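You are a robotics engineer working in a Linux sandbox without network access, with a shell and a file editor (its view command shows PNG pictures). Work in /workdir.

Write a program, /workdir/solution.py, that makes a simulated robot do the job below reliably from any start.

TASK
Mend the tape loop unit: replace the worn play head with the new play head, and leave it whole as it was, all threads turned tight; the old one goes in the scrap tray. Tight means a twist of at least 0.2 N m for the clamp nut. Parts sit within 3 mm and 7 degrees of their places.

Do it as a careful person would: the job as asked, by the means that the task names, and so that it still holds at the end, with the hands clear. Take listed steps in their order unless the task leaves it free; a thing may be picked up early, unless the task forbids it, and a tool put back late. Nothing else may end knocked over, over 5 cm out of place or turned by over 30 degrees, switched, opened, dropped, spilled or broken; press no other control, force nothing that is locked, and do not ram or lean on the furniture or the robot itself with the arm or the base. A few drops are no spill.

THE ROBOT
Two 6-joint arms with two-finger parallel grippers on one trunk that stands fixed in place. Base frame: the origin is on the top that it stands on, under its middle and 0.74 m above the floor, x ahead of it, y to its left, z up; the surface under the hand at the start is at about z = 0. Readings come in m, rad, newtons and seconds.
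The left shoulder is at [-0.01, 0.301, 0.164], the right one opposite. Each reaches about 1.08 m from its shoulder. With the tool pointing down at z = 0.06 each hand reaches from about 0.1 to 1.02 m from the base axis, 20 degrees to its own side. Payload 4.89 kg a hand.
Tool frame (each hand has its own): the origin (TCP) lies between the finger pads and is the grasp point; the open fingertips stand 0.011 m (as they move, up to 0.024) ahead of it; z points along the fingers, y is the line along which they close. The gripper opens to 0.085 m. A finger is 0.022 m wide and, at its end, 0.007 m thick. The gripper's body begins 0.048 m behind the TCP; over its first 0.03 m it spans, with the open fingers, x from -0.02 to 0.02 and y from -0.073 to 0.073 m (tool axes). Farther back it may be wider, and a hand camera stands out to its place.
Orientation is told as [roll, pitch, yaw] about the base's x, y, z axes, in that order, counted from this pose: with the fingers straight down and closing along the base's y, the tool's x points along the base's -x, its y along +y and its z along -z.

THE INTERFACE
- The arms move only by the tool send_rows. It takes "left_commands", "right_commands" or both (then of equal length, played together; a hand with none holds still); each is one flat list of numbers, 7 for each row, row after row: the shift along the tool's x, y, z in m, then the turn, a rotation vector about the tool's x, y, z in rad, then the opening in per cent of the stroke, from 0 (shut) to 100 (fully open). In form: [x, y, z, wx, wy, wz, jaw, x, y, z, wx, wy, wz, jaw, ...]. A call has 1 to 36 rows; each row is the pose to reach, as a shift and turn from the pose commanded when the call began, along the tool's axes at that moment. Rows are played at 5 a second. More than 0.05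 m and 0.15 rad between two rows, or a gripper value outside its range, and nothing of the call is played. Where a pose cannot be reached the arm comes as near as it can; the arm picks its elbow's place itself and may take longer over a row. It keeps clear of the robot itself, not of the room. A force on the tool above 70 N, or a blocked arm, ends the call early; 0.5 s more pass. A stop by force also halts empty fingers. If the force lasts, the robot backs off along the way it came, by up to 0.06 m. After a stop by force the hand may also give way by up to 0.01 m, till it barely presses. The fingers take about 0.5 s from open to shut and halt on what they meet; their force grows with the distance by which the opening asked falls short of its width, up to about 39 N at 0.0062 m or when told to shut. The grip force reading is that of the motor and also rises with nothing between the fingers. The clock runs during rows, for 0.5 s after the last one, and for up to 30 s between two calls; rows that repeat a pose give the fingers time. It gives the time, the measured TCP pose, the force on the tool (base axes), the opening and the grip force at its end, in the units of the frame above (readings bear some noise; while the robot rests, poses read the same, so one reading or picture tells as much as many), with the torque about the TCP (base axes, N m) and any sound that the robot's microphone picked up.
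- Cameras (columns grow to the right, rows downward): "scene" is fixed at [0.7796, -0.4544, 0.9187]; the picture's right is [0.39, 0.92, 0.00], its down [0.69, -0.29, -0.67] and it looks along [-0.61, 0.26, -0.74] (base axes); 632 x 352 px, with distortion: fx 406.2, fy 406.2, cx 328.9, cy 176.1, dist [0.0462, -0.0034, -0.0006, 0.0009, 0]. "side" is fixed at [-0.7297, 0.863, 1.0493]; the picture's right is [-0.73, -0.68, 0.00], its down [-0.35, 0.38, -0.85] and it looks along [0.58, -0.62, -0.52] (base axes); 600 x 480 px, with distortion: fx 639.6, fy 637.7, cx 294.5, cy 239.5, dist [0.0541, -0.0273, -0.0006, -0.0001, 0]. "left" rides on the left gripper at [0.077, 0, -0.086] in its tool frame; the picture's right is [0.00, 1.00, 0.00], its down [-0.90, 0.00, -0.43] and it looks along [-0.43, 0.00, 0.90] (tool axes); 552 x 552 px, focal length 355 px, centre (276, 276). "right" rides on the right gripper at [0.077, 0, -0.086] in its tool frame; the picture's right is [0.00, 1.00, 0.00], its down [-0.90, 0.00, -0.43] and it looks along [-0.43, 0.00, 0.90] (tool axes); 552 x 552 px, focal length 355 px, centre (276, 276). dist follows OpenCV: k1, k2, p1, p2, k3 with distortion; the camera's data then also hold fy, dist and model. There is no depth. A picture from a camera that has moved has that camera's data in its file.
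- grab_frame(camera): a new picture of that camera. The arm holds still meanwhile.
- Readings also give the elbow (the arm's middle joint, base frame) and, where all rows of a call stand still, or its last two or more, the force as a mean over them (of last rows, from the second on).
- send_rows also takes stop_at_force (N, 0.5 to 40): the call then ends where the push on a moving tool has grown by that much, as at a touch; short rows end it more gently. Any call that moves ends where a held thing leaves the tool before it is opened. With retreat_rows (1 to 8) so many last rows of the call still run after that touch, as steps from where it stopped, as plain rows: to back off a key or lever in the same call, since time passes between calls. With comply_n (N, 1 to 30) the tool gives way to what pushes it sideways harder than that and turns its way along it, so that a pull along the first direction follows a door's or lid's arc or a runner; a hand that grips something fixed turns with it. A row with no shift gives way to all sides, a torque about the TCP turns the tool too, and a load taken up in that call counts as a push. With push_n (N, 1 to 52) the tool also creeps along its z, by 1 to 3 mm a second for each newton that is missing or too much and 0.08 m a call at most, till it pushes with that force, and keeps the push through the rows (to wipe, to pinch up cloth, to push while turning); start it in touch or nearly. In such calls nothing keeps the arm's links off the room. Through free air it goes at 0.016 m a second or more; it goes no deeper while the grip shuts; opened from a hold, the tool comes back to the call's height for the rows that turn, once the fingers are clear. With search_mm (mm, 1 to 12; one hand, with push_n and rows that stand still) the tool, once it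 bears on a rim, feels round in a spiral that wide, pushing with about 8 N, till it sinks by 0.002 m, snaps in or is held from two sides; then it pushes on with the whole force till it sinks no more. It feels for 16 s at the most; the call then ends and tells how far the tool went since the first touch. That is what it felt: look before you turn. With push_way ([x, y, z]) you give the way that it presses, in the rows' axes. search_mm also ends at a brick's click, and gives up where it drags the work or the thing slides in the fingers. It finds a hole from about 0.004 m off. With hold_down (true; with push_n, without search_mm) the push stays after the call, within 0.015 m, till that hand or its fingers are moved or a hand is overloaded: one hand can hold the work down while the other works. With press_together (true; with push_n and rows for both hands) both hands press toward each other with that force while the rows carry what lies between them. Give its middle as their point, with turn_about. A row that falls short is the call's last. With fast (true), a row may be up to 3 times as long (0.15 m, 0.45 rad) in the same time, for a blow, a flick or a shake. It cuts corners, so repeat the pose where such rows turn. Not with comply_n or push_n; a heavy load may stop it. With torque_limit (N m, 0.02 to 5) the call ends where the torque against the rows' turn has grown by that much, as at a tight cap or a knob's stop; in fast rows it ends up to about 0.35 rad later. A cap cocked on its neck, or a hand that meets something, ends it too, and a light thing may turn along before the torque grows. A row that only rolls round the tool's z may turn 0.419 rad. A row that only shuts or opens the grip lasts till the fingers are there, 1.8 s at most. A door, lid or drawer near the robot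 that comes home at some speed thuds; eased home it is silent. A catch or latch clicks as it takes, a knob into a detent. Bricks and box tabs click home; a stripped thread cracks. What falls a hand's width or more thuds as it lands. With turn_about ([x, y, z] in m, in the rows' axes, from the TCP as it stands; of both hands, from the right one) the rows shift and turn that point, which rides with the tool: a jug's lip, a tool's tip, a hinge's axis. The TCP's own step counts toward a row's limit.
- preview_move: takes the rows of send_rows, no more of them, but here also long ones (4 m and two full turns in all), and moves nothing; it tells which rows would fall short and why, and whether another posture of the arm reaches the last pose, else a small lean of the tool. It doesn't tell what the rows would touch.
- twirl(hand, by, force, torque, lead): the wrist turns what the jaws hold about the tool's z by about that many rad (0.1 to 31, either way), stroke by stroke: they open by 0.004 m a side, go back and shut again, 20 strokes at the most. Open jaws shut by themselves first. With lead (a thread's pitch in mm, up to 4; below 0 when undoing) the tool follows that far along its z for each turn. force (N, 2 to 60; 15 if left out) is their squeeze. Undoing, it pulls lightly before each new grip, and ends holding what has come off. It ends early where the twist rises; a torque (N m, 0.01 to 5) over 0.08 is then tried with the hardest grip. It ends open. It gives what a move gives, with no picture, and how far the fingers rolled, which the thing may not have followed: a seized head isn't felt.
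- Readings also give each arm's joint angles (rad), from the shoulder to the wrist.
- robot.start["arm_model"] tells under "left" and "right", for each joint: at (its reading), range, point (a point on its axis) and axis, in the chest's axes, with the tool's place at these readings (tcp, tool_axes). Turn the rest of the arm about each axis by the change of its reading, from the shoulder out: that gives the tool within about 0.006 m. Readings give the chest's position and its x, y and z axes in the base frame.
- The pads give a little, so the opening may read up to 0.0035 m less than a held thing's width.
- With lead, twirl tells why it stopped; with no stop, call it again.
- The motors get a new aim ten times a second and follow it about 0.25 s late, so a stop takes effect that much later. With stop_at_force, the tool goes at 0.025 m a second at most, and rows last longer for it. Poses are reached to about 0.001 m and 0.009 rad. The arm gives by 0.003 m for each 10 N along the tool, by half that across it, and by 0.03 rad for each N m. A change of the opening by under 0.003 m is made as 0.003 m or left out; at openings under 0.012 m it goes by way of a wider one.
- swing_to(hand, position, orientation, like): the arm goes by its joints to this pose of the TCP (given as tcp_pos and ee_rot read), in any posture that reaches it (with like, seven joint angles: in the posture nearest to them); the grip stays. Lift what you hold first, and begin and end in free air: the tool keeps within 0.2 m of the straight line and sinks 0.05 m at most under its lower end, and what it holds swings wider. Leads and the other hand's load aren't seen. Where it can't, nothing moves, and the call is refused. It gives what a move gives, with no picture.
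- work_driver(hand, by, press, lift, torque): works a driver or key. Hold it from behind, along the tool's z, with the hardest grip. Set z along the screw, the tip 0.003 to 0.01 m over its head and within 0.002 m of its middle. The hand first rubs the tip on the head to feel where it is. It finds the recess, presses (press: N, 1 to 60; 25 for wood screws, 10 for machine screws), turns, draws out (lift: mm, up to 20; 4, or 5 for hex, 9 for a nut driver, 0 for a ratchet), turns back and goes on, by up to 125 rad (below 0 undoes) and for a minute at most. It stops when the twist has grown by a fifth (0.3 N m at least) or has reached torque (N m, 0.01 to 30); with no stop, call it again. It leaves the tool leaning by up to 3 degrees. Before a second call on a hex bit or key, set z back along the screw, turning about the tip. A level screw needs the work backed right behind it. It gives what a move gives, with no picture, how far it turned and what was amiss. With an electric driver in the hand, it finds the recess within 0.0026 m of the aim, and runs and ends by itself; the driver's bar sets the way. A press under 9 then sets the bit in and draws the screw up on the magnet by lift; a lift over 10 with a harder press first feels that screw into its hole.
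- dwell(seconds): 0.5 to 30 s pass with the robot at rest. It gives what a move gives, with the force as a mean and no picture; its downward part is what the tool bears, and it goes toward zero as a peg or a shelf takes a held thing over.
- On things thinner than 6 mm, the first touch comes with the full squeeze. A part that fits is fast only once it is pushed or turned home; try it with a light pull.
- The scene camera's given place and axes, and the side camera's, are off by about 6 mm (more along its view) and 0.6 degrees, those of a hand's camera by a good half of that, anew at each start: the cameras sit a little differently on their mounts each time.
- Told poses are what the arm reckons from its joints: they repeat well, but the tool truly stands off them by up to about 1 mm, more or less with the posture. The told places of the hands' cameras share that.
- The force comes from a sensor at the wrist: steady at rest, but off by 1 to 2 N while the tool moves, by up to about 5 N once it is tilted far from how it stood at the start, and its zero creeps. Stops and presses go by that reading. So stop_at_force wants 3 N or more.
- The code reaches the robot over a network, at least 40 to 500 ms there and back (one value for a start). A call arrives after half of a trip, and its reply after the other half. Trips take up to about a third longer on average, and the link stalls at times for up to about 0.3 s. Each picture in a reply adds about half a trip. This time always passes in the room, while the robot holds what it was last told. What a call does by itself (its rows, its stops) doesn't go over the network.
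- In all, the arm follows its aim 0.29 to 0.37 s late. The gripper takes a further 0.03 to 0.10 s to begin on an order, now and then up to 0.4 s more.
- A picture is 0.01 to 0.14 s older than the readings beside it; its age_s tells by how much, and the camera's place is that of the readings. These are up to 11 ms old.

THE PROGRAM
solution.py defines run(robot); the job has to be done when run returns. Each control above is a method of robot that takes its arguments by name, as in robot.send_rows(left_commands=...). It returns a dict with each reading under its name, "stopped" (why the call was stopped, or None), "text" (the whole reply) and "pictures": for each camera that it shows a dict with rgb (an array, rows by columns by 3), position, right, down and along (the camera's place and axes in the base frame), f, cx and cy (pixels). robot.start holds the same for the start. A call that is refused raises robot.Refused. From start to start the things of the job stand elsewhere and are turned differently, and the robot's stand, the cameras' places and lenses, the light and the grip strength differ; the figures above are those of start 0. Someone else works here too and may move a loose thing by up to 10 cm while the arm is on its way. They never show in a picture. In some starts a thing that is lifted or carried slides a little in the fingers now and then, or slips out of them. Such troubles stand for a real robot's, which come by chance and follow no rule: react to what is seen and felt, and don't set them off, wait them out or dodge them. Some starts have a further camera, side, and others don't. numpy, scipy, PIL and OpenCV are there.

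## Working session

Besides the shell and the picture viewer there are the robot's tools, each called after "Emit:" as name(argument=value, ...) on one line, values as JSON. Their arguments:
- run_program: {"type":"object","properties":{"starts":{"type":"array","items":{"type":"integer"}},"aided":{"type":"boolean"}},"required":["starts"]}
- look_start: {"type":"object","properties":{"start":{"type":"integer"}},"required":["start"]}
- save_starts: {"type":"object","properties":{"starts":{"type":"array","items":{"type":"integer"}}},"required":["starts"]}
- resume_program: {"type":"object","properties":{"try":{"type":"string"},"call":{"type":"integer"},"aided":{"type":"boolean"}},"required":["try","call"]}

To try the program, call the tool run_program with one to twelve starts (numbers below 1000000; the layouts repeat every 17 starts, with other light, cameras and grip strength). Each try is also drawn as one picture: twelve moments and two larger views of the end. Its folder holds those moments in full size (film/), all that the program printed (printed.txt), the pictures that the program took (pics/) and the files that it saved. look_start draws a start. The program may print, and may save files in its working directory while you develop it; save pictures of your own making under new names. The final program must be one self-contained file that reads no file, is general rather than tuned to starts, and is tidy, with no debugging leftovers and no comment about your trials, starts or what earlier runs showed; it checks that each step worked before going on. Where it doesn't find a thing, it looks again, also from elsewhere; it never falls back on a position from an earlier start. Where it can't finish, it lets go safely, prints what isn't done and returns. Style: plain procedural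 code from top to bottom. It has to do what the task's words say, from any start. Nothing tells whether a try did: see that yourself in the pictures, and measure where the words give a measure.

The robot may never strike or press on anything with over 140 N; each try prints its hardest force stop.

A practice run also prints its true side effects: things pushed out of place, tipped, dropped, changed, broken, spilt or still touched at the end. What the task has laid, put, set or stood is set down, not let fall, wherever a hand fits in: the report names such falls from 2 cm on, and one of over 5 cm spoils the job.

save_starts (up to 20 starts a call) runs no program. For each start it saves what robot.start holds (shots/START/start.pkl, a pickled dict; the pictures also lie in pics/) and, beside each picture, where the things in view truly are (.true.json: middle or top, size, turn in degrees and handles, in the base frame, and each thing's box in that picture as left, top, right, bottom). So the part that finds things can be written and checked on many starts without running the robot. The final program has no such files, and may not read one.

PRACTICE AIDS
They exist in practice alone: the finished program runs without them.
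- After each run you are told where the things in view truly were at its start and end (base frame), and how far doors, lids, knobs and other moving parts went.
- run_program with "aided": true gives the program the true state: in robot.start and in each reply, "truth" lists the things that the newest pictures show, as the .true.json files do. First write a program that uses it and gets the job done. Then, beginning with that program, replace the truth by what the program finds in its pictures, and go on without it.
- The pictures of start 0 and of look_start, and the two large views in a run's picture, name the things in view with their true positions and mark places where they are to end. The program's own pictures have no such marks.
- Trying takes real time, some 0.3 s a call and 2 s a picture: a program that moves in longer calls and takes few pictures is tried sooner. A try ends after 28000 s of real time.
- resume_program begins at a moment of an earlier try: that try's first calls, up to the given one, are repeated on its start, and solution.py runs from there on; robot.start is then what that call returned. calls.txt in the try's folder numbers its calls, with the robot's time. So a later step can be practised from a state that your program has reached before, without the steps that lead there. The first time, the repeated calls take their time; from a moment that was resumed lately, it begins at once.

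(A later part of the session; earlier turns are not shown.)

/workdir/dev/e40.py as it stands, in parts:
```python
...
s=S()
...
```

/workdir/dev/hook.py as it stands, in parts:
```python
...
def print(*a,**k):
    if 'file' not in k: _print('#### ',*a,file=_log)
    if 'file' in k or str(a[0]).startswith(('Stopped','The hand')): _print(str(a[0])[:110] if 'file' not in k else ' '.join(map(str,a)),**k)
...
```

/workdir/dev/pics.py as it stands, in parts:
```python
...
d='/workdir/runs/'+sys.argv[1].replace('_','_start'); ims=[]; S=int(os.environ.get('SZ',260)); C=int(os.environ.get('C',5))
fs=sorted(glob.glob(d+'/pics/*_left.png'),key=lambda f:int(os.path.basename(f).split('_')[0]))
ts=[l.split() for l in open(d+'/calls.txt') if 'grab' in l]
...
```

Emit:
run_program(starts=[4013,5127,6230,7341,8452,9563,10674,21785,32896,43907,54018,65129])

```text
start 4013: the program ran to its end; ended at 1087 s after 651 calls; force stops 0; side effects: none; picture: runs/051_start4013/film.png
truly, at the start (base frame, m): tape loop unit middle [0.216, 0.124, 0.066], turned -90.0 degrees; new play head middle [0.219, 0.33, 0.009], turned 7.0 degrees; head cover middle [0.204, 0.124, 0.105], turned -90.0 degrees; echo scrap top [0.205, -0.172, 0.004], turned -63.0 degrees; echo leaflet middle [0.469, 0.101, 0.133], turned -80.0 degrees; purple mini lead middle [0.395, 0.607, 0.011]; red mini lead middle [0.395, 0.639, 0.011]; left lead board middle [0.395, 0.655, 0.004], turned -90.0 degrees; green mini lead middle [0.395, 0.671, 0.011]; purple mini plug middle [0.242, 0.607, 0.014], turned 90.0 degrees; purple mini plug middle [0.549, 0.607, 0.014], turned -90.0 degrees; red mini plug middle [0.242, 0.639, 0.014], turned 90.0 degrees; orange mini lead middle [0.395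, 0.703, 0.011]; red mini plug middle [0.549, 0.639, 0.014], turned -90.0 degrees; green mini plug middle [0.242, 0.671, 0.014], turned 90.0 degrees; green mini plug middle [0.549, 0.671, 0.014], turned -90.0 degrees
truly, at the end (base frame, m): tape loop unit middle [0.215, 0.124, 0.066], turned -90.0 degrees; head cover middle [0.203, 0.124, 0.105], turned -89.0 degrees; worn play head middle [0.204, -0.174, 0.019], turned -154.0 degrees; echo scrap top [0.205, -0.172, 0.004], turned -63.0 degrees; echo leaflet middle [0.469, 0.101, 0.133], turned -80.0 degrees; spare head pad middle [0.216, 0.392, 0.006], turned -86.0 degrees
Trying again, as the new head slipped out of the fingers.

start 5127: the program ran to its end; ended at 1046 s after 465 calls; force stops 0; side effects: none; picture: runs/051_start5127/film.png
truly, at the start (base frame, m): tape loop unit middle [0.206, 0.087, 0.066], turned -107.0 degrees; new play head middle [0.287, 0.427, 0.009], turned 105.0 degrees; head cover middle [0.194, 0.091, 0.105], turned -107.0 degrees; echo scrap top [0.263, -0.215, 0.004], turned -72.0 degrees; echo leaflet middle [0.506, 0.054, 0.133], turned -92.0 degrees; scrap tray middle [0.263, -0.215, 0.011], turned -72.0 degrees
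truly, at the end (base frame, m): tape loop unit middle [0.205, 0.087, 0.066], turned -107.0 degrees; new play head middle [0.184, 0.056, 0.091], turned -107.0 degrees; head cover middle [0.194, 0.091, 0.105], turned -107.0 degrees; worn play head middle [0.261, -0.214, 0.019], turned -72.0 degrees; echo scrap top [0.263, -0.215, 0.004], turned -72.0 degrees; spare head pad middle [0.219, 0.403, 0.006], turned -86.0 degrees

start 6230: the program ran to its end; ended at 978 s after 539 calls; force stops 0; side effects: none; picture: runs/051_start6230/film.png
truly, at the start (base frame, m): tape loop unit middle [0.164, 0.074, 0.066], turned -92.0 degrees; new play head middle [0.212, 0.44, 0.015], turned -89.0 degrees; head cover middle [0.152, 0.075, 0.105], turned -92.0 degrees; echo scrap top [0.242, -0.183, 0.004], turned -97.0 degrees; echo leaflet middle [0.469, 0.064, 0.133], turned -74.0 degrees; purple mini plug middle [0.548, 0.607, 0.014], turned -90.0 degrees; red mini plug middle [0.548, 0.639, 0.014], turned -90.0 degrees; green mini plug middle [0.548, 0.671, 0.014], turned -90.0 degrees; purple mini lead middle [0.395, 0.607, 0.011]; orange mini plug middle [0.548, 0.703, 0.014], turned -90.0 degrees; red mini lead middle [0.395, 0.639, 0.011]; scrap tray middle [0.242, -0.183, 0.011], turned -97.0 degrees; left lead board middle [0.395, 0.655, 0.004], turned -90.0 degrees; green mini lead middle [0.395, 0.671, 0.011]
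truly, at the end (base frame, m): tape loop unit middle [0.163, 0.074, 0.066], turned -92.0 degrees; new play head middle [0.151, 0.038, 0.091], turned -92.0 degrees; head cover middle [0.151, 0.075, 0.105], turned -92.0 degrees; worn play head middle [0.24, -0.182, 0.019], turned -97.0 degrees; echo scrap top [0.242, -0.183, 0.004], turned -97.0 degrees; spare head pad middle [0.23, 0.39, 0.006], turned -90.0 degrees; echo leaflet middle [0.469, 0.064, 0.133], turned -74.0 degrees
Trying again, as the fingers did not close on the new head.
Trying again, as the cover did not snap home.

start 7341: the program ran to its end; ended at 1026 s after 482 calls; force stops 0; side effects: none; picture: runs/051_start7341/film.png
truly, at the start (base frame, m): tape loop unit middle [0.184, 0.076, 0.066], turned -103.0 degrees; new play head middle [0.244, 0.344, 0.015], turned -164.0 degrees; head cover middle [0.172, 0.079, 0.105], turned -103.0 degrees; echo scrap top [0.236, -0.191, 0.004], turned -123.0 degrees; echo leaflet middle [0.495, 0.074, 0.133], turned -96.0 degrees; purple mini plug middle [0.548, 0.607, 0.014], turned -90.0 degrees; red mini plug middle [0.548, 0.639, 0.014], turned -90.0 degrees; purple mini lead middle [0.395, 0.607, 0.011]; green mini plug middle [0.548, 0.671, 0.014], turned -90.0 degrees; red mini lead middle [0.395, 0.639, 0.011]; red kids t-shirt middle [0.452, -0.418, 0.044], its own corners (two of the hem, then the upper outer ends) [[0.446, -0.358, 0.01], [0.46, -0.419, 0.006], [0.349, -0.461, 0.005], [0.534, -0.371, 0.005]], the middle of its top edge [0.422, -0.463, 0.009], 16% lying open
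truly, at the end (base frame, m): tape loop unit middle [0.184, 0.076, 0.066], turned -103.0 degrees; new play head middle [0.165, 0.044, 0.091], turned -103.0 degrees; head cover middle [0.172, 0.079, 0.105], turned -103.0 degrees; worn play head middle [0.234, -0.19, 0.019], turned -123.0 degrees; echo scrap top [0.236, -0.191, 0.004], turned -123.0 degrees; spare head pad middle [0.238, 0.391, 0.006], turned -93.0 degrees; echo leaflet middle [0.495, 0.074, 0.133], turned -96.0 degrees

start 8452: the program ran to its end; ended at 1036 s after 538 calls; force stops 0; side effects: none; picture: runs/051_start8452/film.png
truly, at the start (base frame, m): tape loop unit middle [0.157, 0.052, 0.066], turned -88.0 degrees; new play head middle [0.236, 0.359, 0.009], turned 158.0 degrees; head cover middle [0.145, 0.052, 0.105], turned -88.0 degrees; echo scrap top [0.217, -0.296, 0.004], turned -84.0 degrees; echo leaflet middle [0.466, -0.059, 0.133], turned -84.0 degrees; red kids t-shirt middle [0.452, -0.518, 0.044], its own corners (two of the hem, then the upper outer ends) [[0.446, -0.458, 0.01], [0.46, -0.519, 0.006], [0.349, -0.561, 0.005], [0.534, -0.471, 0.005]], the middle of its top edge [0.422, -0.563, 0.009], 16% lying open; merch bin middle [0.44, -0.513, 0.043], turned -90.0 degrees; scrap tray middle [0.217, -0.296, 0.011], turned -84.0 degrees
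truly, at the end (base frame, m): tape loop unit middle [0.157, 0.052, 0.066], turned -88.0 degrees; new play head middle [0.147, 0.016, 0.091], turned -88.0 degrees; head cover middle [0.145, 0.052, 0.105], turned -88.0 degrees; worn play head middle [0.215, -0.297, 0.019], turned -84.0 degrees; echo scrap top [0.217, -0.296, 0.004], turned -84.0 degrees; spare head pad middle [0.214, 0.298, 0.006], turned -114.0 degrees; purple mini lead middle [0.395, 0.507, 0.011]
Trying again, as the fingers did not close on the new head.
Trying again, as the fingers did not close on the new head.

start 9563: the program ran to its end; ended at 1055 s after 559 calls; force stops 0; side effects: none; picture: runs/051_start9563/film.png
truly, at the start (base frame, m): tape loop unit middle [0.216, 0.002, 0.066], turned -82.0 degrees; new play head middle [0.237, 0.281, 0.027], turned -38.0 degrees; head cover middle [0.204, 0.0, 0.105], turned -82.0 degrees; echo scrap top [0.22, -0.356, 0.004], turned -82.0 degrees; echo leaflet middle [0.483, -0.114, 0.133], turned -82.0 degrees; red kids t-shirt middle [0.452, -0.568, 0.044], its own corners (two of the hem, then the upper outer ends) [[0.446, -0.508, 0.01], [0.46, -0.569, 0.006], [0.349, -0.611, 0.005], [0.534, -0.521, 0.005]], the middle of its top edge [0.422, -0.613, 0.009], 16% lying open; merch bin middle [0.44, -0.563, 0.043], turned -90.0 degrees; scrap tray middle [0.22, -0.356, 0.011], turned -82.0 degrees
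truly, at the end (base frame, m): tape loop unit middle [0.216, 0.002, 0.066], turned -82.0 degrees; new play head middle [0.209, -0.035, 0.091], turned -82.0 degrees; head cover middle [0.204, 0.0, 0.105], turned -82.0 degrees; worn play head middle [0.219, -0.355, 0.013], turned 114.0 degrees; echo scrap top [0.22, -0.356, 0.004], turned -82.0 degrees; purple mini lead middle [0.395, 0.457, 0.011]; red mini lead middle [0.395, 0.489, 0.011]; purple mini plug middle [0.242, 0.457, 0.014], turned 90.0 degrees; spare head pad middle [0.207, 0.276, 0.006], turned -76.0 degrees
Trying again, as the worn head slipped out of the fingers.

start 10674: the program ran to its end; ended at 943 s after 465 calls; force stops 0; side effects: none; picture: runs/051_start10674/film.png
truly, at the start (base frame, m): tape loop unit middle [0.225, 0.116, 0.066], turned -79.0 degrees; new play head middle [0.261, 0.415, 0.009], turned 97.0 degrees; head cover middle [0.213, 0.113, 0.105], turned -79.0 degrees; echo scrap top [0.264, -0.169, 0.004], turned -92.0 degrees; echo leaflet middle [0.506, 0.101, 0.133], turned -90.0 degrees; purple mini plug middle [0.549, 0.607, 0.014], turned -90.0 degrees; red mini plug middle [0.549, 0.639, 0.014], turned -90.0 degrees; green mini plug middle [0.549, 0.671, 0.014], turned -90.0 degrees; orange mini plug middle [0.549, 0.703, 0.014], turned -90.0 degrees; purple mini lead middle [0.395, 0.607, 0.011]; red mini lead middle [0.395, 0.639, 0.011]; left lead board middle [0.395, 0.655, 0.004], turned -90.0 degrees; green mini lead middle [0.395, 0.671, 0.011]; orange mini lead middle [0.395, 0.703, 0.011]
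truly, at the end (base frame, m): tape loop unit middle [0.225, 0.116, 0.066], turned -79.0 degrees; new play head middle [0.22, 0.078, 0.091], turned -79.0 degrees; head cover middle [0.213, 0.113, 0.105], turned -79.0 degrees; worn play head middle [0.262, -0.17, 0.019], turned -92.0 degrees; echo scrap top [0.264, -0.169, 0.004], turned -92.0 degrees; echo leaflet middle [0.506, 0.101, 0.133], turned -90.0 degrees; spare head pad middle [0.208, 0.389, 0.006], turned -76.0 degrees

start 21785: the program ran to its end; ended at 1068 s after 469 calls; force stops 0; side effects: none; picture: runs/051_start21785/film.png
truly, at the start (base frame, m): tape loop unit middle [0.164, 0.074, 0.066], turned -92.0 degrees; new play head middle [0.212, 0.44, 0.015], turned -89.0 degrees; head cover middle [0.152, 0.075, 0.105], turned -92.0 degrees; echo scrap top [0.242, -0.183, 0.004], turned -97.0 degrees; echo leaflet middle [0.469, 0.064, 0.133], turned -74.0 degrees; scrap tray middle [0.242, -0.183, 0.011], turned -97.0 degrees; purple mini plug middle [0.549, 0.607, 0.014], turned -90.0 degrees
truly, at the end (base frame, m): tape loop unit middle [0.164, 0.074, 0.066], turned -92.0 degrees; new play head middle [0.15, 0.038, 0.091], turned -92.0 degrees; head cover middle [0.152, 0.075, 0.105], turned -92.0 degrees; worn play head middle [0.24, -0.185, 0.019], turned -97.0 degrees; echo scrap top [0.242, -0.183, 0.004], turned -97.0 degrees; spare head pad middle [0.23, 0.39, 0.006], turned -90.0 degrees; echo leaflet middle [0.469, 0.064, 0.133], turned -74.0 degrees

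start 32896: the program ran to its end; ended at 1064 s after 670 calls; force stops 0; side effects: none; picture: runs/051_start32896/film.png
truly, at the start (base frame, m): tape loop unit middle [0.216, 0.124, 0.066], turned -90.0 degrees; new play head middle [0.219, 0.33, 0.009], turned 7.0 degrees; head cover middle [0.204, 0.124, 0.105], turned -90.0 degrees; echo scrap top [0.205, -0.172, 0.004], turned -63.0 degrees; echo leaflet middle [0.469, 0.101, 0.133], turned -80.0 degrees; purple mini plug middle [0.549, 0.607, 0.014], turned -90.0 degrees; red mini plug middle [0.549, 0.639, 0.014], turned -90.0 degrees; purple mini lead middle [0.395, 0.607, 0.011]; green mini plug middle [0.549, 0.671, 0.014], turned -90.0 degrees; red mini lead middle [0.395, 0.639, 0.011]; left lead board middle [0.395, 0.655, 0.004], turned -90.0 degrees; orange mini plug middle [0.549, 0.703, 0.014], turned -90.0 degrees; green mini lead middle [0.395, 0.671, 0.011]
truly, at the end (base frame, m): tape loop unit middle [0.216, 0.124, 0.066], turned -90.0 degrees; new play head middle [0.204, 0.088, 0.091], turned -90.0 degrees; head cover middle [0.204, 0.124, 0.105], turned -89.0 degrees; worn play head middle [0.203, -0.171, 0.019], turned -154.0 degrees; echo scrap top [0.205, -0.172, 0.004], turned -63.0 degrees; echo leaflet middle [0.469, 0.101, 0.133], turned -80.0 degrees; spare head pad middle [0.216, 0.392, 0.006], turned -86.0 degrees
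Trying again, as the left nut slipped out of the fingers.

start 43907: the program ran to its end; ended at 1447 s after 734 calls; force stops 1, the hardest at 70 N; side effects: none; picture: runs/051_start43907/film.png
truly, at the start (base frame, m): tape loop unit middle [0.161, 0.075, 0.066], turned -85.0 degrees; new play head middle [0.2, 0.312, 0.027], turned -49.0 degrees; head cover middle [0.149, 0.074, 0.105], turned -85.0 degrees; echo scrap top [0.235, -0.214, 0.004], turned -69.0 degrees; echo leaflet middle [0.464, 0.12, 0.133], turned -99.0 degrees; purple mini plug middle [0.549, 0.557, 0.014], turned -90.0 degrees; purple mini lead middle [0.395, 0.557, 0.011]; red mini plug middle [0.549, 0.589, 0.014], turned -90.0 degrees; red mini lead middle [0.395, 0.589, 0.011]; green mini plug middle [0.549, 0.621, 0.014], turned -90.0 degrees; left lead board middle [0.395, 0.605, 0.004], turned -90.0 degrees; green mini lead middle [0.395, 0.621, 0.011]; spare head pad middle [0.23, 0.34, 0.006], turned -90.0 degrees; orange mini plug middle [0.549, 0.653, 0.014], turned -90.0 degrees; orange mini lead middle [0.395, 0.653, 0.011]
truly, at the end (base frame, m): tape loop unit middle [0.161, 0.075, 0.066], turned -85.0 degrees; new play head middle [0.153, 0.037, 0.091], turned -86.0 degrees; head cover middle [0.149, 0.074, 0.105], turned 95.0 degrees; worn play head middle [0.233, -0.214, 0.019], turned -69.0 degrees; echo scrap top [0.235, -0.214, 0.004], turned -70.0 degrees; echo leaflet middle [0.464, 0.12, 0.133], turned -99.0 degrees; spare head pad middle [0.23, 0.34, 0.006], turned -90.0 degrees
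Trying again, as the cover slipped out of the fingers.
Trying again, as a move ended early: stopped in row 34 (left hand): the force on the tool passed its limit at 70 N (the readings are from after the stop); the commanded pose is now the measured one.
Trying again, as the cover slipped out of the fingers.
Trying again, as the cover slipped out of the fingers.
Trying again, as the cover slipped out of the fingers.

start 54018: the program ran to its end; ended at 979 s after 448 calls; force stops 0; side effects: none; picture: runs/051_start54018/film.png
truly, at the start (base frame, m): tape loop unit middle [0.216, 0.002, 0.066], turned -82.0 degrees; new play head middle [0.237, 0.281, 0.027], turned -38.0 degrees; head cover middle [0.204, 0.0, 0.105], turned -82.0 degrees; echo scrap top [0.22, -0.356, 0.004], turned -82.0 degrees; red kids t-shirt middle [0.452, -0.568, 0.044], its own corners (two of the hem, then the upper outer ends) [[0.446, -0.508, 0.01], [0.46, -0.569, 0.006], [0.349, -0.611, 0.005], [0.534, -0.521, 0.005]], the middle of its top edge [0.422, -0.613, 0.009], 16% lying open; echo leaflet middle [0.483, -0.115, 0.133], turned -82.0 degrees; merch bin middle [0.44, -0.563, 0.043], turned -90.0 degrees
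truly, at the end (base frame, m): tape loop unit middle [0.216, 0.002, 0.066], turned -82.0 degrees; new play head middle [0.209, -0.035, 0.091], turned -82.0 degrees; head cover middle [0.204, 0.0, 0.105], turned -82.0 degrees; worn play head middle [0.219, -0.354, 0.019], turned -172.0 degrees; echo scrap top [0.22, -0.356, 0.004], turned -82.0 degrees; purple mini lead middle [0.395, 0.457, 0.011]; red mini lead middle [0.395, 0.489, 0.011]; purple mini plug middle [0.242, 0.457, 0.014], turned 90.0 degrees; spare head pad middle [0.207, 0.276, 0.006], turned -76.0 degrees

start 65129: the program ran to its end; ended at 961 s after 469 calls; force stops 0; side effects: none; picture: runs/051_start65129/film.png
truly, at the start (base frame, m): tape loop unit middle [0.177, 0.099, 0.066], turned -92.0 degrees; new play head middle [0.196, 0.325, 0.027], turned -113.0 degrees; head cover middle [0.165, 0.099, 0.105], turned -92.0 degrees; echo scrap top [0.158, -0.247, 0.004], turned -104.0 degrees; echo leaflet middle [0.44, -0.031, 0.133], turned -77.0 degrees; purple mini plug middle [0.499, 0.557, 0.014], turned -90.0 degrees; red mini plug middle [0.499, 0.589, 0.014], turned -90.0 degrees; purple mini lead middle [0.345, 0.557, 0.011]; green mini plug middle [0.499, 0.621, 0.014], turned -90.0 degrees; red mini lead middle [0.345, 0.589, 0.011]; orange mini plug middle [0.499, 0.653, 0.014], turned -90.0 degrees; left lead board middle [0.345, 0.605, 0.004], turned -90.0 degrees; green mini lead middle [0.345, 0.621, 0.011]
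truly, at the end (base frame, m): tape loop unit middle [0.177, 0.099, 0.066], turned -92.0 degrees; head cover middle [0.165, 0.099, 0.105], turned -92.0 degrees; worn play head middle [0.157, -0.244, 0.019], turned -104.0 degrees; echo scrap top [0.158, -0.247, 0.004], turned -104.0 degrees
```

```bash
cd /workdir && cmp solution.py dev/sol.py && echo same; awk '{printf "%s:%s:%s ",$1,$2,substr($4,1,1)} /grab/{print ""}' runs/051_start43907/calls.txt | cut -c1-200 | sed -n '12,75p'; ls runs/051_start43907/pics | grep png | tr '\n' ' ' | sed 's/_left.png//g'
```

```text
same
53:62.0:s 54:64.9:s 55:66.2:s 56:68.0:s 57:69.7:s 58:72.0:p 59:78.3:s 60:79.7:s 61:82.4:s 62:84.2:s 63:85.9:s 64:86.2:p 65:88.1:s 66:88.3:g 
67:88.7:p 68:91.2:s 69:91.5:g 
70:92.4:p 71:97.7:s 72:98.0:g 
73:98.4:p 74:102.3:s 75:102.6:g 
76:104.1:s 77:107.8:s 78:110.2:s 79:112.5:s 80:115.2:s 81:117.5:s 82:117.9:p 83:124.4:s 84:124.6:g 
85:125.2:p 86:129.3:s 87:129.5:g 
88:130.1:p 89:134.2:s 90:134.4:g 
91:135.0:p 92:139.1:s 93:139.3:g 
94:139.9:p 95:146.0:s 96:146.2:g 
97:146.8:p 98:149.3:s 99:149.6:g 
100:150.1:p 101:153.4:s 102:153.6:g 
103:154.2:p 104:156.7:s 105:156.9:g 
106:167.9:p 107:171.6:s 108:171.8:g 
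109:173.4:s 110:177.1:s 111:179.3:s 112:181.6:s 113:185.5:s 114:186.7:p 115:194.6:s 116:195.9:s 117:199.7:s 118:201.5:s 119:203.4:s 120:203.8:p 121:210.3:s 122:210.5:g 
123:211.0:p 124:215.1:s 125:215.4:g 
126:215.9:p 127:220.0:s 128:220.2:g 
129:220.7:p 130:224.8:s 131:225.1:g 
132:225.4:p 133:231.9:s 134:232.2:g 
135:232.6:p 136:234.9:s 137:235.1:g 
138:235.5:p 139:238.2:s 140:238.5:g 
141:238.8:p 142:241.0:s 143:241.2:g 
144:241.7:p 145:245.8:s 146:246.0:g 
147:246.5:p 148:250.7:s 149:250.9:g 
150:251.4:p 151:255.5:s 152:255.7:g 
153:256.2:p 154:260.3:s 155:260.6:g 
156:260.9:p 157:267.3:s 158:267.5:g 
159:267.9:p 160:270.2:s 161:270.4:g 
162:270.8:p 163:273.6:s 164:273.8:g 
165:274.2:p 166:276.3:s 167:276.5:g 
168:277.0:p 169:281.1:s 170:281.4:g 
171:282.9:s 172:285.8:s 173:287.1:s 174:290.1:s 175:291.5:s 176:295.6:s 177:300.3:s 178:301.6:s 179:305.5:s 180:309.8:s 181:311.2:s 182:315.1:s 183:319.8:s 184:321.3:s 185:325.2:s 186:329.6:s 187:331.
209:380.3:s 210:383.4:s 211:384.7:s 212:387.6:s 213:388.9:s 214:392.8:s 215:397.1:s 216:398.5:s 217:402.4:s 218:406.7:s 219:408.0:s 220:411.9:s 221:416.2:s 222:417.7:s 223:421.6:s 224:426.0:s 225:427.
247:477.9:s 248:481.1:s 249:482.4:s 250:484.1:s 251:486.5:s 252:488.4:s 253:489.3:p 254:497.4:s 255:502.6:s 256:503.9:s 257:506.1:s 258:507.2:s 259:509.0:s 260:509.3:p 261:513.4:s 262:513.6:g 
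263:514.1:p 264:518.2:s 265:518.5:g 
266:519.0:p 267:523.1:s 268:523.3:g 
269:523.8:p 270:527.9:s 271:528.2:g 
272:528.6:p 273:534.9:s 274:535.1:g 
275:535.5:p 276:537.8:s 277:538.1:g 
278:538.4:p 279:541.1:s 280:541.4:g 
281:541.8:p 282:543.9:s 283:544.1:g 
284:544.6:p 285:548.7:s 286:549.0:g 
287:550.5:s 288:553.6:s 289:555.6:s 290:557.4:s 291:559.7:s 292:561.2:s 293:561.7:p 294:564.2:s 295:565.5:s 296:568.7:s 297:570.5:s 298:572.2:s 299:572.6:p 300:579.1:s 301:579.4:g 
302:579.9:p 303:584.0:s 304:584.2:g 
305:584.7:p 306:588.8:s 307:589.0:g 
308:589.5:p 309:593.6:s 310:593.9:g 
311:594.3:p 312:600.6:s 313:600.8:g 
314:601.2:p 315:603.5:s 316:603.8:g 
317:604.1:p 318:606.9:s 319:607.1:g 
320:607.5:p 321:609.6:s 322:609.8:g 
323:610.3:p 324:614.4:s 325:614.7:g 
326:616.2:s 327:619.8:s 328:621.1:s 329:622.9:s 330:625.2:s 331:626.9:s 332:627.4:p 333:635.5:s 334:636.6:s 335:636.9:g 
336:638.4:s 337:644.3:s 338:645.6:s 339:647.1:s 340:647.5:p 341:652.6:s 342:652.9:g 
343:654.4:s 344:657.3:s 345:658.6:s 346:660.4:s 347:662.1:s 348:662.5:p 349:670.6:s 350:676.0:s 351:676.2:g 
352:677.6:s 353:681.0:s 354:683.1:s 355:684.2:s 356:686.4:s 357:688.3:s 358:690.1:s 359:690.3:g 
360:690.9:p 361:695.0:s 362:695.3:g 
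363:696.8:s 364:699.7:s 365:701.0:s 366:702.8:s 367:704.7:s 368:705.1:p 369:707.8:s 370:708.1:g 
371:709.5:s 372:712.4:s 373:714.5:s 374:715.6:s 375:717.4:s 376:718.9:s 377:720.7:s 378:720.9:g 
379:721.5:p 380:725.6:s 381:725.9:g 
382:727.4:s 383:730.5:s 384:731.8:s 385:733.6:s 386:735.1:s 387:735.6:p 388:743.7:s 389:749.0:s 390:749.3:g 
391:750.7:s 392:754.6:s 393:756.7:s 394:757.8:s 395:759.6:s 396:760.9:s 397:762.7:s 398:762.9:g 
399:763.6:p 400:770.1:s 401:770.3:g 
402:770.8:p 403:774.9:s 404:775.2:g 
405:775.7:p 406:779.8:s 407:780.0:g 
408:780.5:p 409:784.6:s 410:784.9:g 
000 000_right.png 000_scene.png 000_side.png 005 008 012 015 019 022 026 030 035 038 061 079 083 087 090 103 106 110 113 117 120 123 127 131 149 152 155 159 162 165 169 172 175 178 182 185 189 192 195 198 201 245 287 304 307 310 314 317 320 323 326 329 345 349 352 355 358 361 364 367 370 381 389 398 407 410 418 426 430 439 447 451 454 457 460 463 466 469 472 475 484 517 520 528 560 563 576 580 583 586 589 592 595 598 601 604 607 610 619 622 625 628 631 634 637 640 643 646 650 653 661 664 667 670 673 676 679 682 686 689 692 695 733 736 739 742 745 754 762 771 774 777 780 783 786 789 792 
```

View /workdir/runs/051_start43907/film.png

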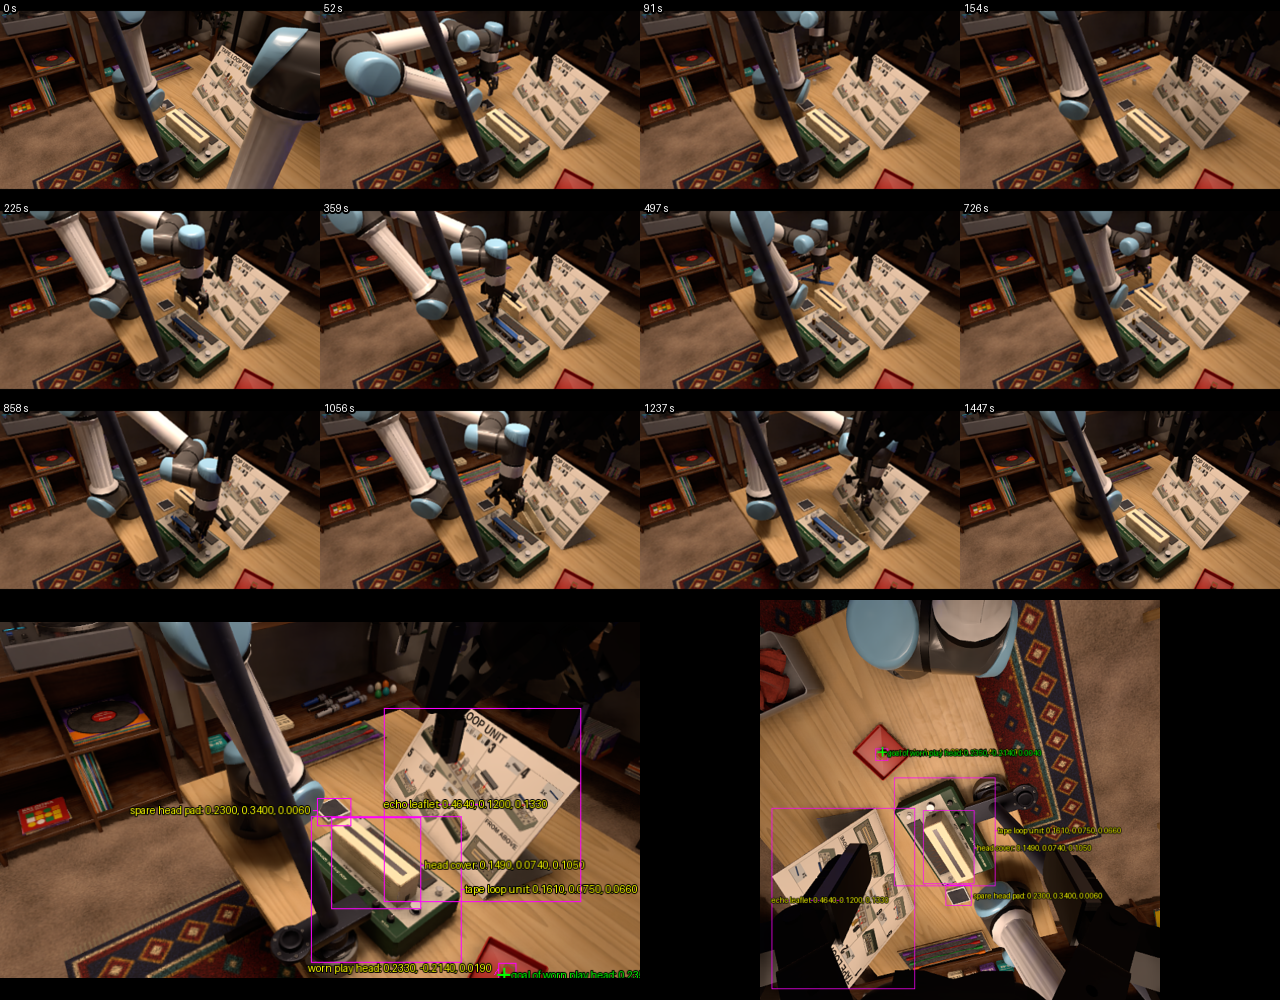

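```bash
cd /workdir && awk '$1>=478{printf "%s:%s:%s ",$1,$2,substr($4,1,1); if($4~/grab/) print ""}' runs/051_start43907/calls.txt | cut -c1-260; ls runs/051_start43907/film
```

```text
478:937.7:s 479:939.0:s 480:942.9:s 481:947.2:s 482:948.5:s 483:952.5:s 484:956.8:s 485:958.1:s 486:962.4:s 487:966.7:s 488:968.0:s 489:972.3:s 490:976.6:s 491:978.0:s 492:981.9:s 493:986.6:s 494:987.9:s 495:996.0:s 496:997.4:s 497:1002.1:s 498:1003.4:s 499:10
506:1017.6:p 507:1020.3:s 508:1020.5:g 
509:1022.0:s 510:1025.8:s 511:1027.7:s 512:1029.8:s 513:1030.3:p 514:1037.8:s 515:1039.2:s 516:1040.5:p 517:1042.7:s 518:1045.0:s 519:1045.4:p 520:1051.5:s 521:1051.7:g 
522:1052.3:p 523:1056.4:s 524:1056.6:g 
525:1057.2:p 526:1061.3:s 527:1061.5:g 
528:1062.1:p 529:1066.2:s 530:1066.5:g 
531:1067.0:p 532:1073.1:s 533:1073.4:g 
534:1073.9:p 535:1076.5:s 536:1076.7:g 
537:1077.2:p 538:1080.5:s 539:1080.7:g 
540:1081.2:p 541:1083.7:s 542:1084.0:g 
543:1089.3:p 544:1093.0:s 545:1093.3:g 
546:1093.7:p 547:1096.7:s 548:1096.9:g 
549:1097.4:p 550:1101.5:s 551:1101.7:g 
552:1103.0:p 553:1105.2:s 554:1105.4:g 
555:1106.9:s 556:1110.0:s 557:1112.2:s 558:1114.3:s 559:1116.2:s 560:1116.6:p 561:1123.5:s 562:1123.8:g 
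563:1124.3:p 564:1128.4:s 565:1128.7:g 
566:1129.2:p 567:1133.3:s 568:1133.5:g 
569:1134.1:p 570:1138.2:s 571:1138.5:g 
572:1139.0:p 573:1145.1:s 574:1145.4:g 
575:1145.9:p 576:1148.4:s 577:1148.7:g 
578:1149.2:p 579:1152.5:s 580:1152.7:g 
581:1153.2:p 582:1156.0:s 583:1156.2:g 
584:1161.3:p 585:1165.0:s 586:1165.2:g 
587:1165.7:p 588:1168.6:s 589:1168.9:g 
590:1169.3:p 591:1173.5:s 592:1173.7:g 
593:1175.0:p 594:1177.9:s 595:1178.1:g 
596:1179.6:s 597:1182.9:s 598:1185.3:s 599:1187.5:s 600:1189.2:s 601:1189.6:p 602:1197.1:s 603:1197.4:g 
604:1197.9:p 605:1202.0:s 606:1202.2:g 
607:1202.7:p 608:1206.8:s 609:1207.1:g 
610:1207.6:p 611:1211.7:s 612:1212.0:g 
613:1212.5:p 614:1218.6:s 615:1218.8:g 
616:1219.3:p 617:1221.8:s 618:1222.1:g 
619:1222.6:p 620:1225.9:s 621:1226.1:g 
622:1226.6:p 623:1229.1:s 624:1229.3:g 
625:1233.6:p 626:1237.3:s 627:1237.5:g 
628:1238.0:p 629:1240.9:s 630:1241.1:g 
631:1241.6:p 632:1245.7:s 633:1245.9:g 
634:1247.1:p 635:1249.2:s 636:1249.5:g 
637:1250.9:s 638:1254.2:s 639:1256.2:s 640:1259.3:s 641:1260.4:p 642:1268.5:s 643:1269.8:s 644:1273.3:s 645:1275.1:s 646:1276.6:s 647:1277.0:p 648:1279.1:s 649:1280.4:s 650:1283.5:s 651:1285.5:s 652:1287.4:s 653:1289.1:p 654:1294.0:s 655:1295.3:s 656:1298.7:s 
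674:1341.5:p 675:1344.4:s 676:1344.7:g 
677:1345.1:p 678:1347.6:s 679:1347.8:g 
680:1349.0:p 681:1350.8:s 682:1351.0:g 
683:1351.5:p 684:1353.2:s 685:1353.4:g 
686:1354.9:s 687:1358.6:s 688:1360.6:s 689:1363.1:s 690:1363.6:p 691:1371.7:s 692:1374.6:s 693:1374.8:g 
694:1376.3:s 695:1383.7:s 696:1391.9:s 697:1393.0:s 698:1394.5:s 699:1396.4:s 700:1398.2:s 701:1398.4:g 
702:1400.2:s 703:1401.3:s 704:1403.9:s 705:1407.2:s 706:1408.3:s 707:1409.8:s 708:1410.1:p 709:1411.8:s 710:1412.1:g 
711:1412.5:p 712:1416.6:s 713:1416.9:g 
714:1417.3:p 715:1421.5:s 716:1421.7:g 
717:1422.2:p 718:1426.3:s 719:1426.5:g 
720:1426.9:p 721:1433.2:s 722:1433.5:g 
723:1433.8:p 724:1436.1:s 725:1436.4:g 
726:1436.8:p 727:1439.5:s 728:1439.7:g 
729:1440.1:p 730:1442.2:s 731:1442.4:g 
732:1443.7:s 733:1444.0:p 734:1446.5:s 
00_0s.png
01_52s.png
02_91s.png
03_154s.png
04_225s.png
05_359s.png
06_497s.png
07_726s.png
08_858s.png
09_1056s.png
10_1237s.png
11_1447s.png
```

```bash
cd /workdir && python3 - <<'E'
import cv2,numpy as np,json
d='runs/051_start43907/pics/'
ns=[560,563,576,580,583,586,607,610,619,622,625,628,646,650,653,661,664,667,670,692]
ims=[]
for n in ns:
    im=cv2.imread(d+'%03d_left.png'%n)[::-1,::-1]; im=np.ascontiguousarray(cv2.resize((255*(im/255)**.7).astype(np.uint8),(280,280),interpolation=cv2.INTER_AREA))
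    cv2.putText(im,str(n),(3,14),0,.5,(255,255,0),1); ims.append(im)
cv2.imwrite('tmp/m.png',np.vstack([np.hstack(ims[i:i+5]) for i in range(0,20,5)]))
E
```

```text
(no output)
```

View /workdir/tmp/m.png

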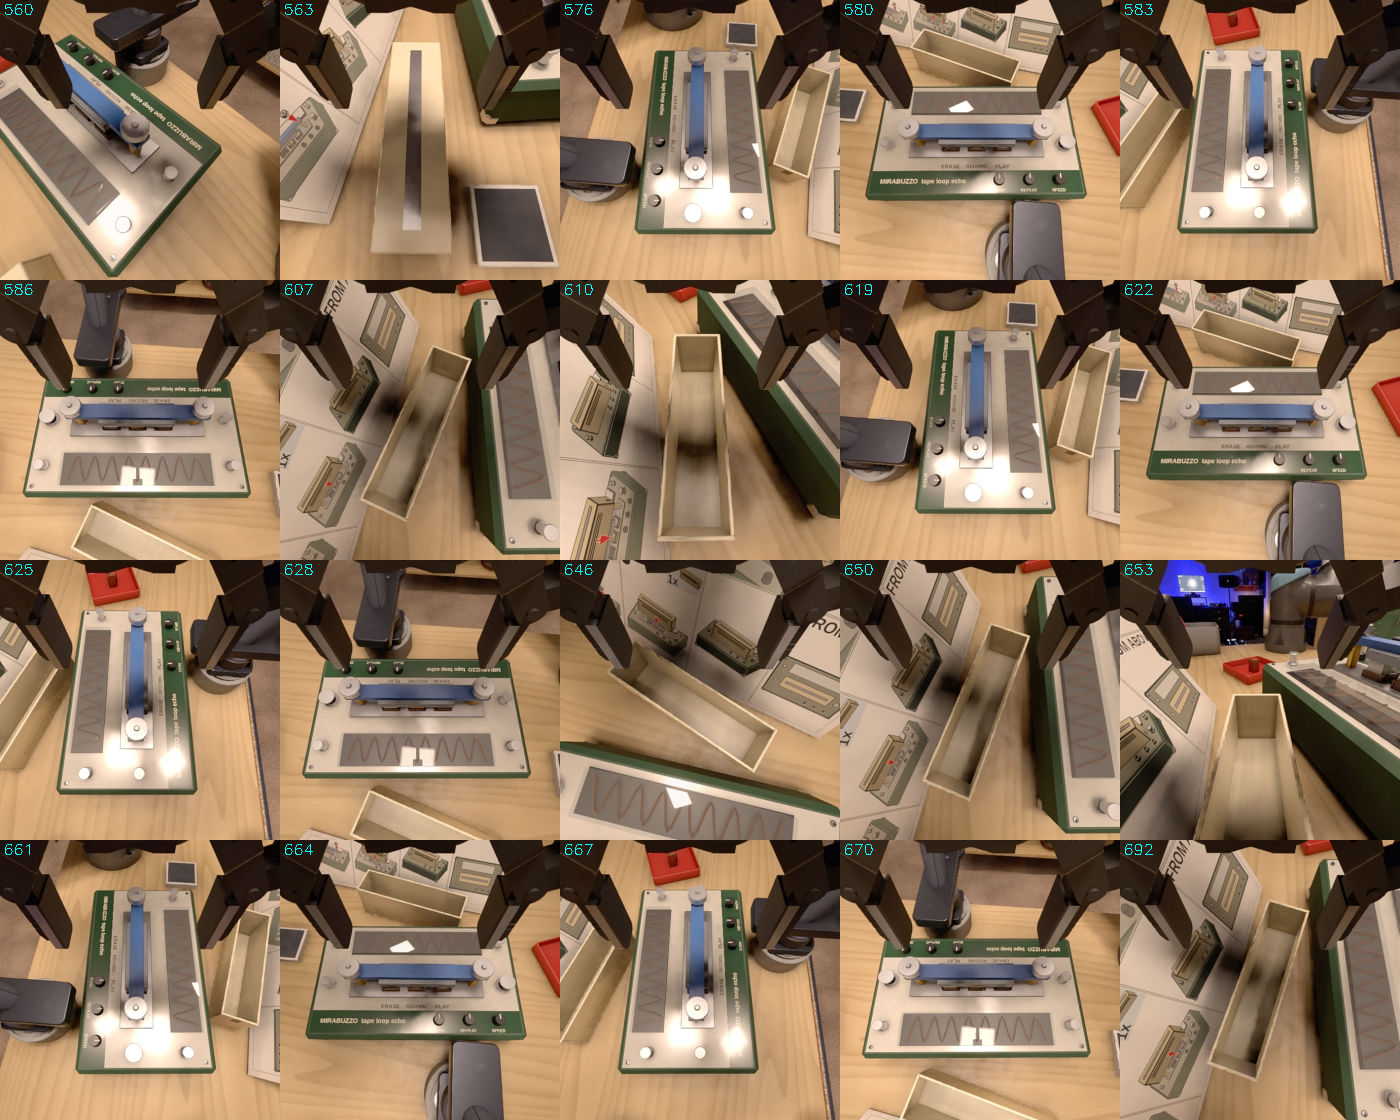

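```bash
cd /workdir && cat > solution.py <<'E'
import cv2
def run(robot):
    print(robot.start['text'][:1500])
    for cam in ('left','scene','side'):
        try:
            r=robot.grab_frame(camera=cam)
        except robot.Refused as e:
            print(cam,e); continue
        cv2.imwrite('look_%s.png'%cam,r['pictures'][cam]['rgb'][:,:,::-1])
        for t in r.get('truth',[]):
            if t['name'] in ('head cover','tape loop unit','echo leaflet'): print(cam,t)
E
```

```text
(no output)
```

Emit:
resume_program(try="051_start43907", call=514, aided=true)

```text
start 43907: the program ran to its end; ended at 1039 s after 3 calls; force stops 1, the hardest at 70 N; side effects: echo cover is still touched; picture: runs/052_start43907/film.png
truly, at the start (base frame, m): tape loop unit middle [0.161, 0.075, 0.066], turned -85.0 degrees; new play head middle [0.2, 0.312, 0.027], turned -49.0 degrees; head cover middle [0.149, 0.074, 0.105], turned -85.0 degrees; echo scrap top [0.235, -0.214, 0.004], turned -69.0 degrees; echo leaflet middle [0.464, 0.12, 0.133], turned -99.0 degrees; purple mini plug middle [0.549, 0.557, 0.014], turned -90.0 degrees; purple mini lead middle [0.395, 0.557, 0.011]; red mini plug middle [0.549, 0.589, 0.014], turned -90.0 degrees; red mini lead middle [0.395, 0.589, 0.011]; green mini plug middle [0.549, 0.621, 0.014], turned -90.0 degrees; left lead board middle [0.395, 0.605, 0.004], turned -90.0 degrees; green mini lead middle [0.395, 0.621, 0.011]; spare head pad middle [0.23, 0.34, 0.006], turned -90.0 degrees; orange mini plug middle [0.549, 0.653, 0.014], turned -90.0 degrees; orange mini lead middle [0.395, 0.653, 0.011]
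truly, at the end (base frame, m): tape loop unit middle [0.161, 0.075, 0.066], turned -85.0 degrees; erase head middle [0.147, 0.109, 0.091], turned -85.0 degrees; record head middle [0.15, 0.074, 0.091], turned -86.0 degrees; new play head middle [0.153, 0.037, 0.091], turned -86.0 degrees; head shield middle [0.15, 0.073, 0.103], turned -86.0 degrees; clamp bar middle [0.15, 0.074, 0.113], turned -86.0 degrees; clamp nut middle [0.143, 0.152, 0.124], turned -92.0 degrees; clamp nut middle [0.156, -0.004, 0.124], turned -45.0 degrees; head cover middle [0.167, 0.086, 0.169], turned -85.0 degrees; worn play head middle [0.233, -0.214, 0.019], turned -69.0 degrees; echo scrap top [0.235, -0.214, 0.004], turned -70.0 degrees; echo leaflet middle [0.464, 0.12, 0.133], turned -99.0 degrees; spare head pad middle [0.23, 0.34, 0.006], turned -90.0 degrees; scrap tray middle [0.235, -0.214, 0.011], turned -70.0 degrees
time: 1037.8
left_tcp_pos: [0.1718, 0.0862, 0.2208]
left_ee_rot: [0.033, 0.003, -1.492]
left_force: [-0.2, 5.8, 18.4]
left_ft_torque: [0.08, 0.52, -0.21]
left_grip_width: 0.0331
left_grasp_force: 12.2
left_joint angles: [0.878, -0.372, 0.0, 2.197, 1.841, 1.6, -0.614]
left_elbow: [-0.044, 0.5341, 0.56]
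right_tcp_pos: [-0.0007, -0.2347, 0.5991]
right_ee_rot: [-0.004, 0.002, 1.203]
right_force: [0.6, 0.2, 0.4]
right_ft_torque: [-0.01, 0.08, 0.03]
right_grip_width: 0.085
right_grasp_force: 0.0
right_joint angles: [1.134, -0.501, 0.0, 1.182, 0.681, 1.574, -0.068]
right_elbow: [-0.0329, -0.6019, 0.537]
left joints allow a turn about the tool's z of: [2.443, -3.665]
chest position: [-0.0002, -0.0001, 0.1642]
chest axes: [[1.0, 0.0, 0.0001], [0.0, 1.0, 0.0], [-0.0001, 0.0, 1.0]]
stops so far: 1, the hardest at 70 N
stopped in row 34 (left hand): the force on the tool passed its limit at 70 N (the readings are from after the stop); the commanded pose is now the measured one
left {'name': 'tape loop unit', 'centre': [0.161, 0.075, 0.066], 'size': [0.3, 0.18, 0.132], 'yaw': -85.0, 'tilt': 0, 'foot_top_z': [0.0, 0.132]}
left {'name': 'head cover', 'centre': [0.168, 0.086, 0.168], 'size': [0.197, 0.052, 0.065], 'yaw': -85.0, 'tilt': 15, 'foot_top_z': [0.13, 0.207]}
left {'name': 'echo leaflet', 'centre': [0.464, 0.12, 0.133], 'size': [0.42, 0.193, 0.265], 'yaw': -99.0, 'tilt': 0, 'foot_top_z': [0.0, 0.265]}
scene {'name': 'tape loop unit', 'centre': [0.161, 0.075, 0.066], 'size': [0.3, 0.18, 0.132], 'yaw': -85.0, 'tilt': 0, 'foot_top_z': [0.0, 0.132]}
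scene {'name': 'head cover', 'centre': [0.167, 0.086, 0.169], 'size': [0.197, 0.052, 0.065], 'yaw': -85.0, 'tilt': 17, 'foot_top_z': [0.13, 0.208]}
scene {'name': 'echo leaflet', 'centre': [0.464, 0.12, 0.133], 'size': [0.42, 0.193, 0.265], 'yaw': -99.0, 'tilt': 0, 'foot_top_z': [0.0, 0.265]}
side {'name': 'tape loop unit', 'centre': [0.161, 0.075, 0.066], 'size': [0.3, 0.18, 0.132], 'yaw': -85.0, 'tilt': 0, 'foot_top_z': [0.0, 0.132]}
side {'name': 'head cover', 'centre': [0.167, 0.086, 0.169], 'size': [0.197, 0.052, 0.065], 'yaw': -85.0, 'tilt': 17, 'foot_top_z': [0.13, 0.208]}
side {'name': 'echo leaflet', 'centre': [0.464, 0.12, 0.133], 'size': [0.42, 0.193, 0.265], 'yaw': -99.0, 'tilt': 0, 'foot_top_z': [0.0, 0.265]}
```

```bash
cd /workdir && cp dev/sol.py solution.py && cmp solution.py dev/sol_050.py && echo restored; ls runs/052_start43907; python3 - <<'E'
import cv2,numpy as np
d='runs/052_start43907/'
a=cv2.imread(d+'look_left.png')[::-1,::-1]; b=cv2.imread(d+'look_scene.png'); c=cv2.imread(d+'look_side.png')
f=lambda im:cv2.resize(im,(int(im.shape[1]*450/im.shape[0]),450))
cv2.imwrite('tmp/m.png',np.hstack([f(a),f(b)[:,150:700],f(c)]))
E
```

```text
restored
calls.txt
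film
film.png
look_left.png
look_scene.png
look_side.png
pics
printed.txt
solution.py
```

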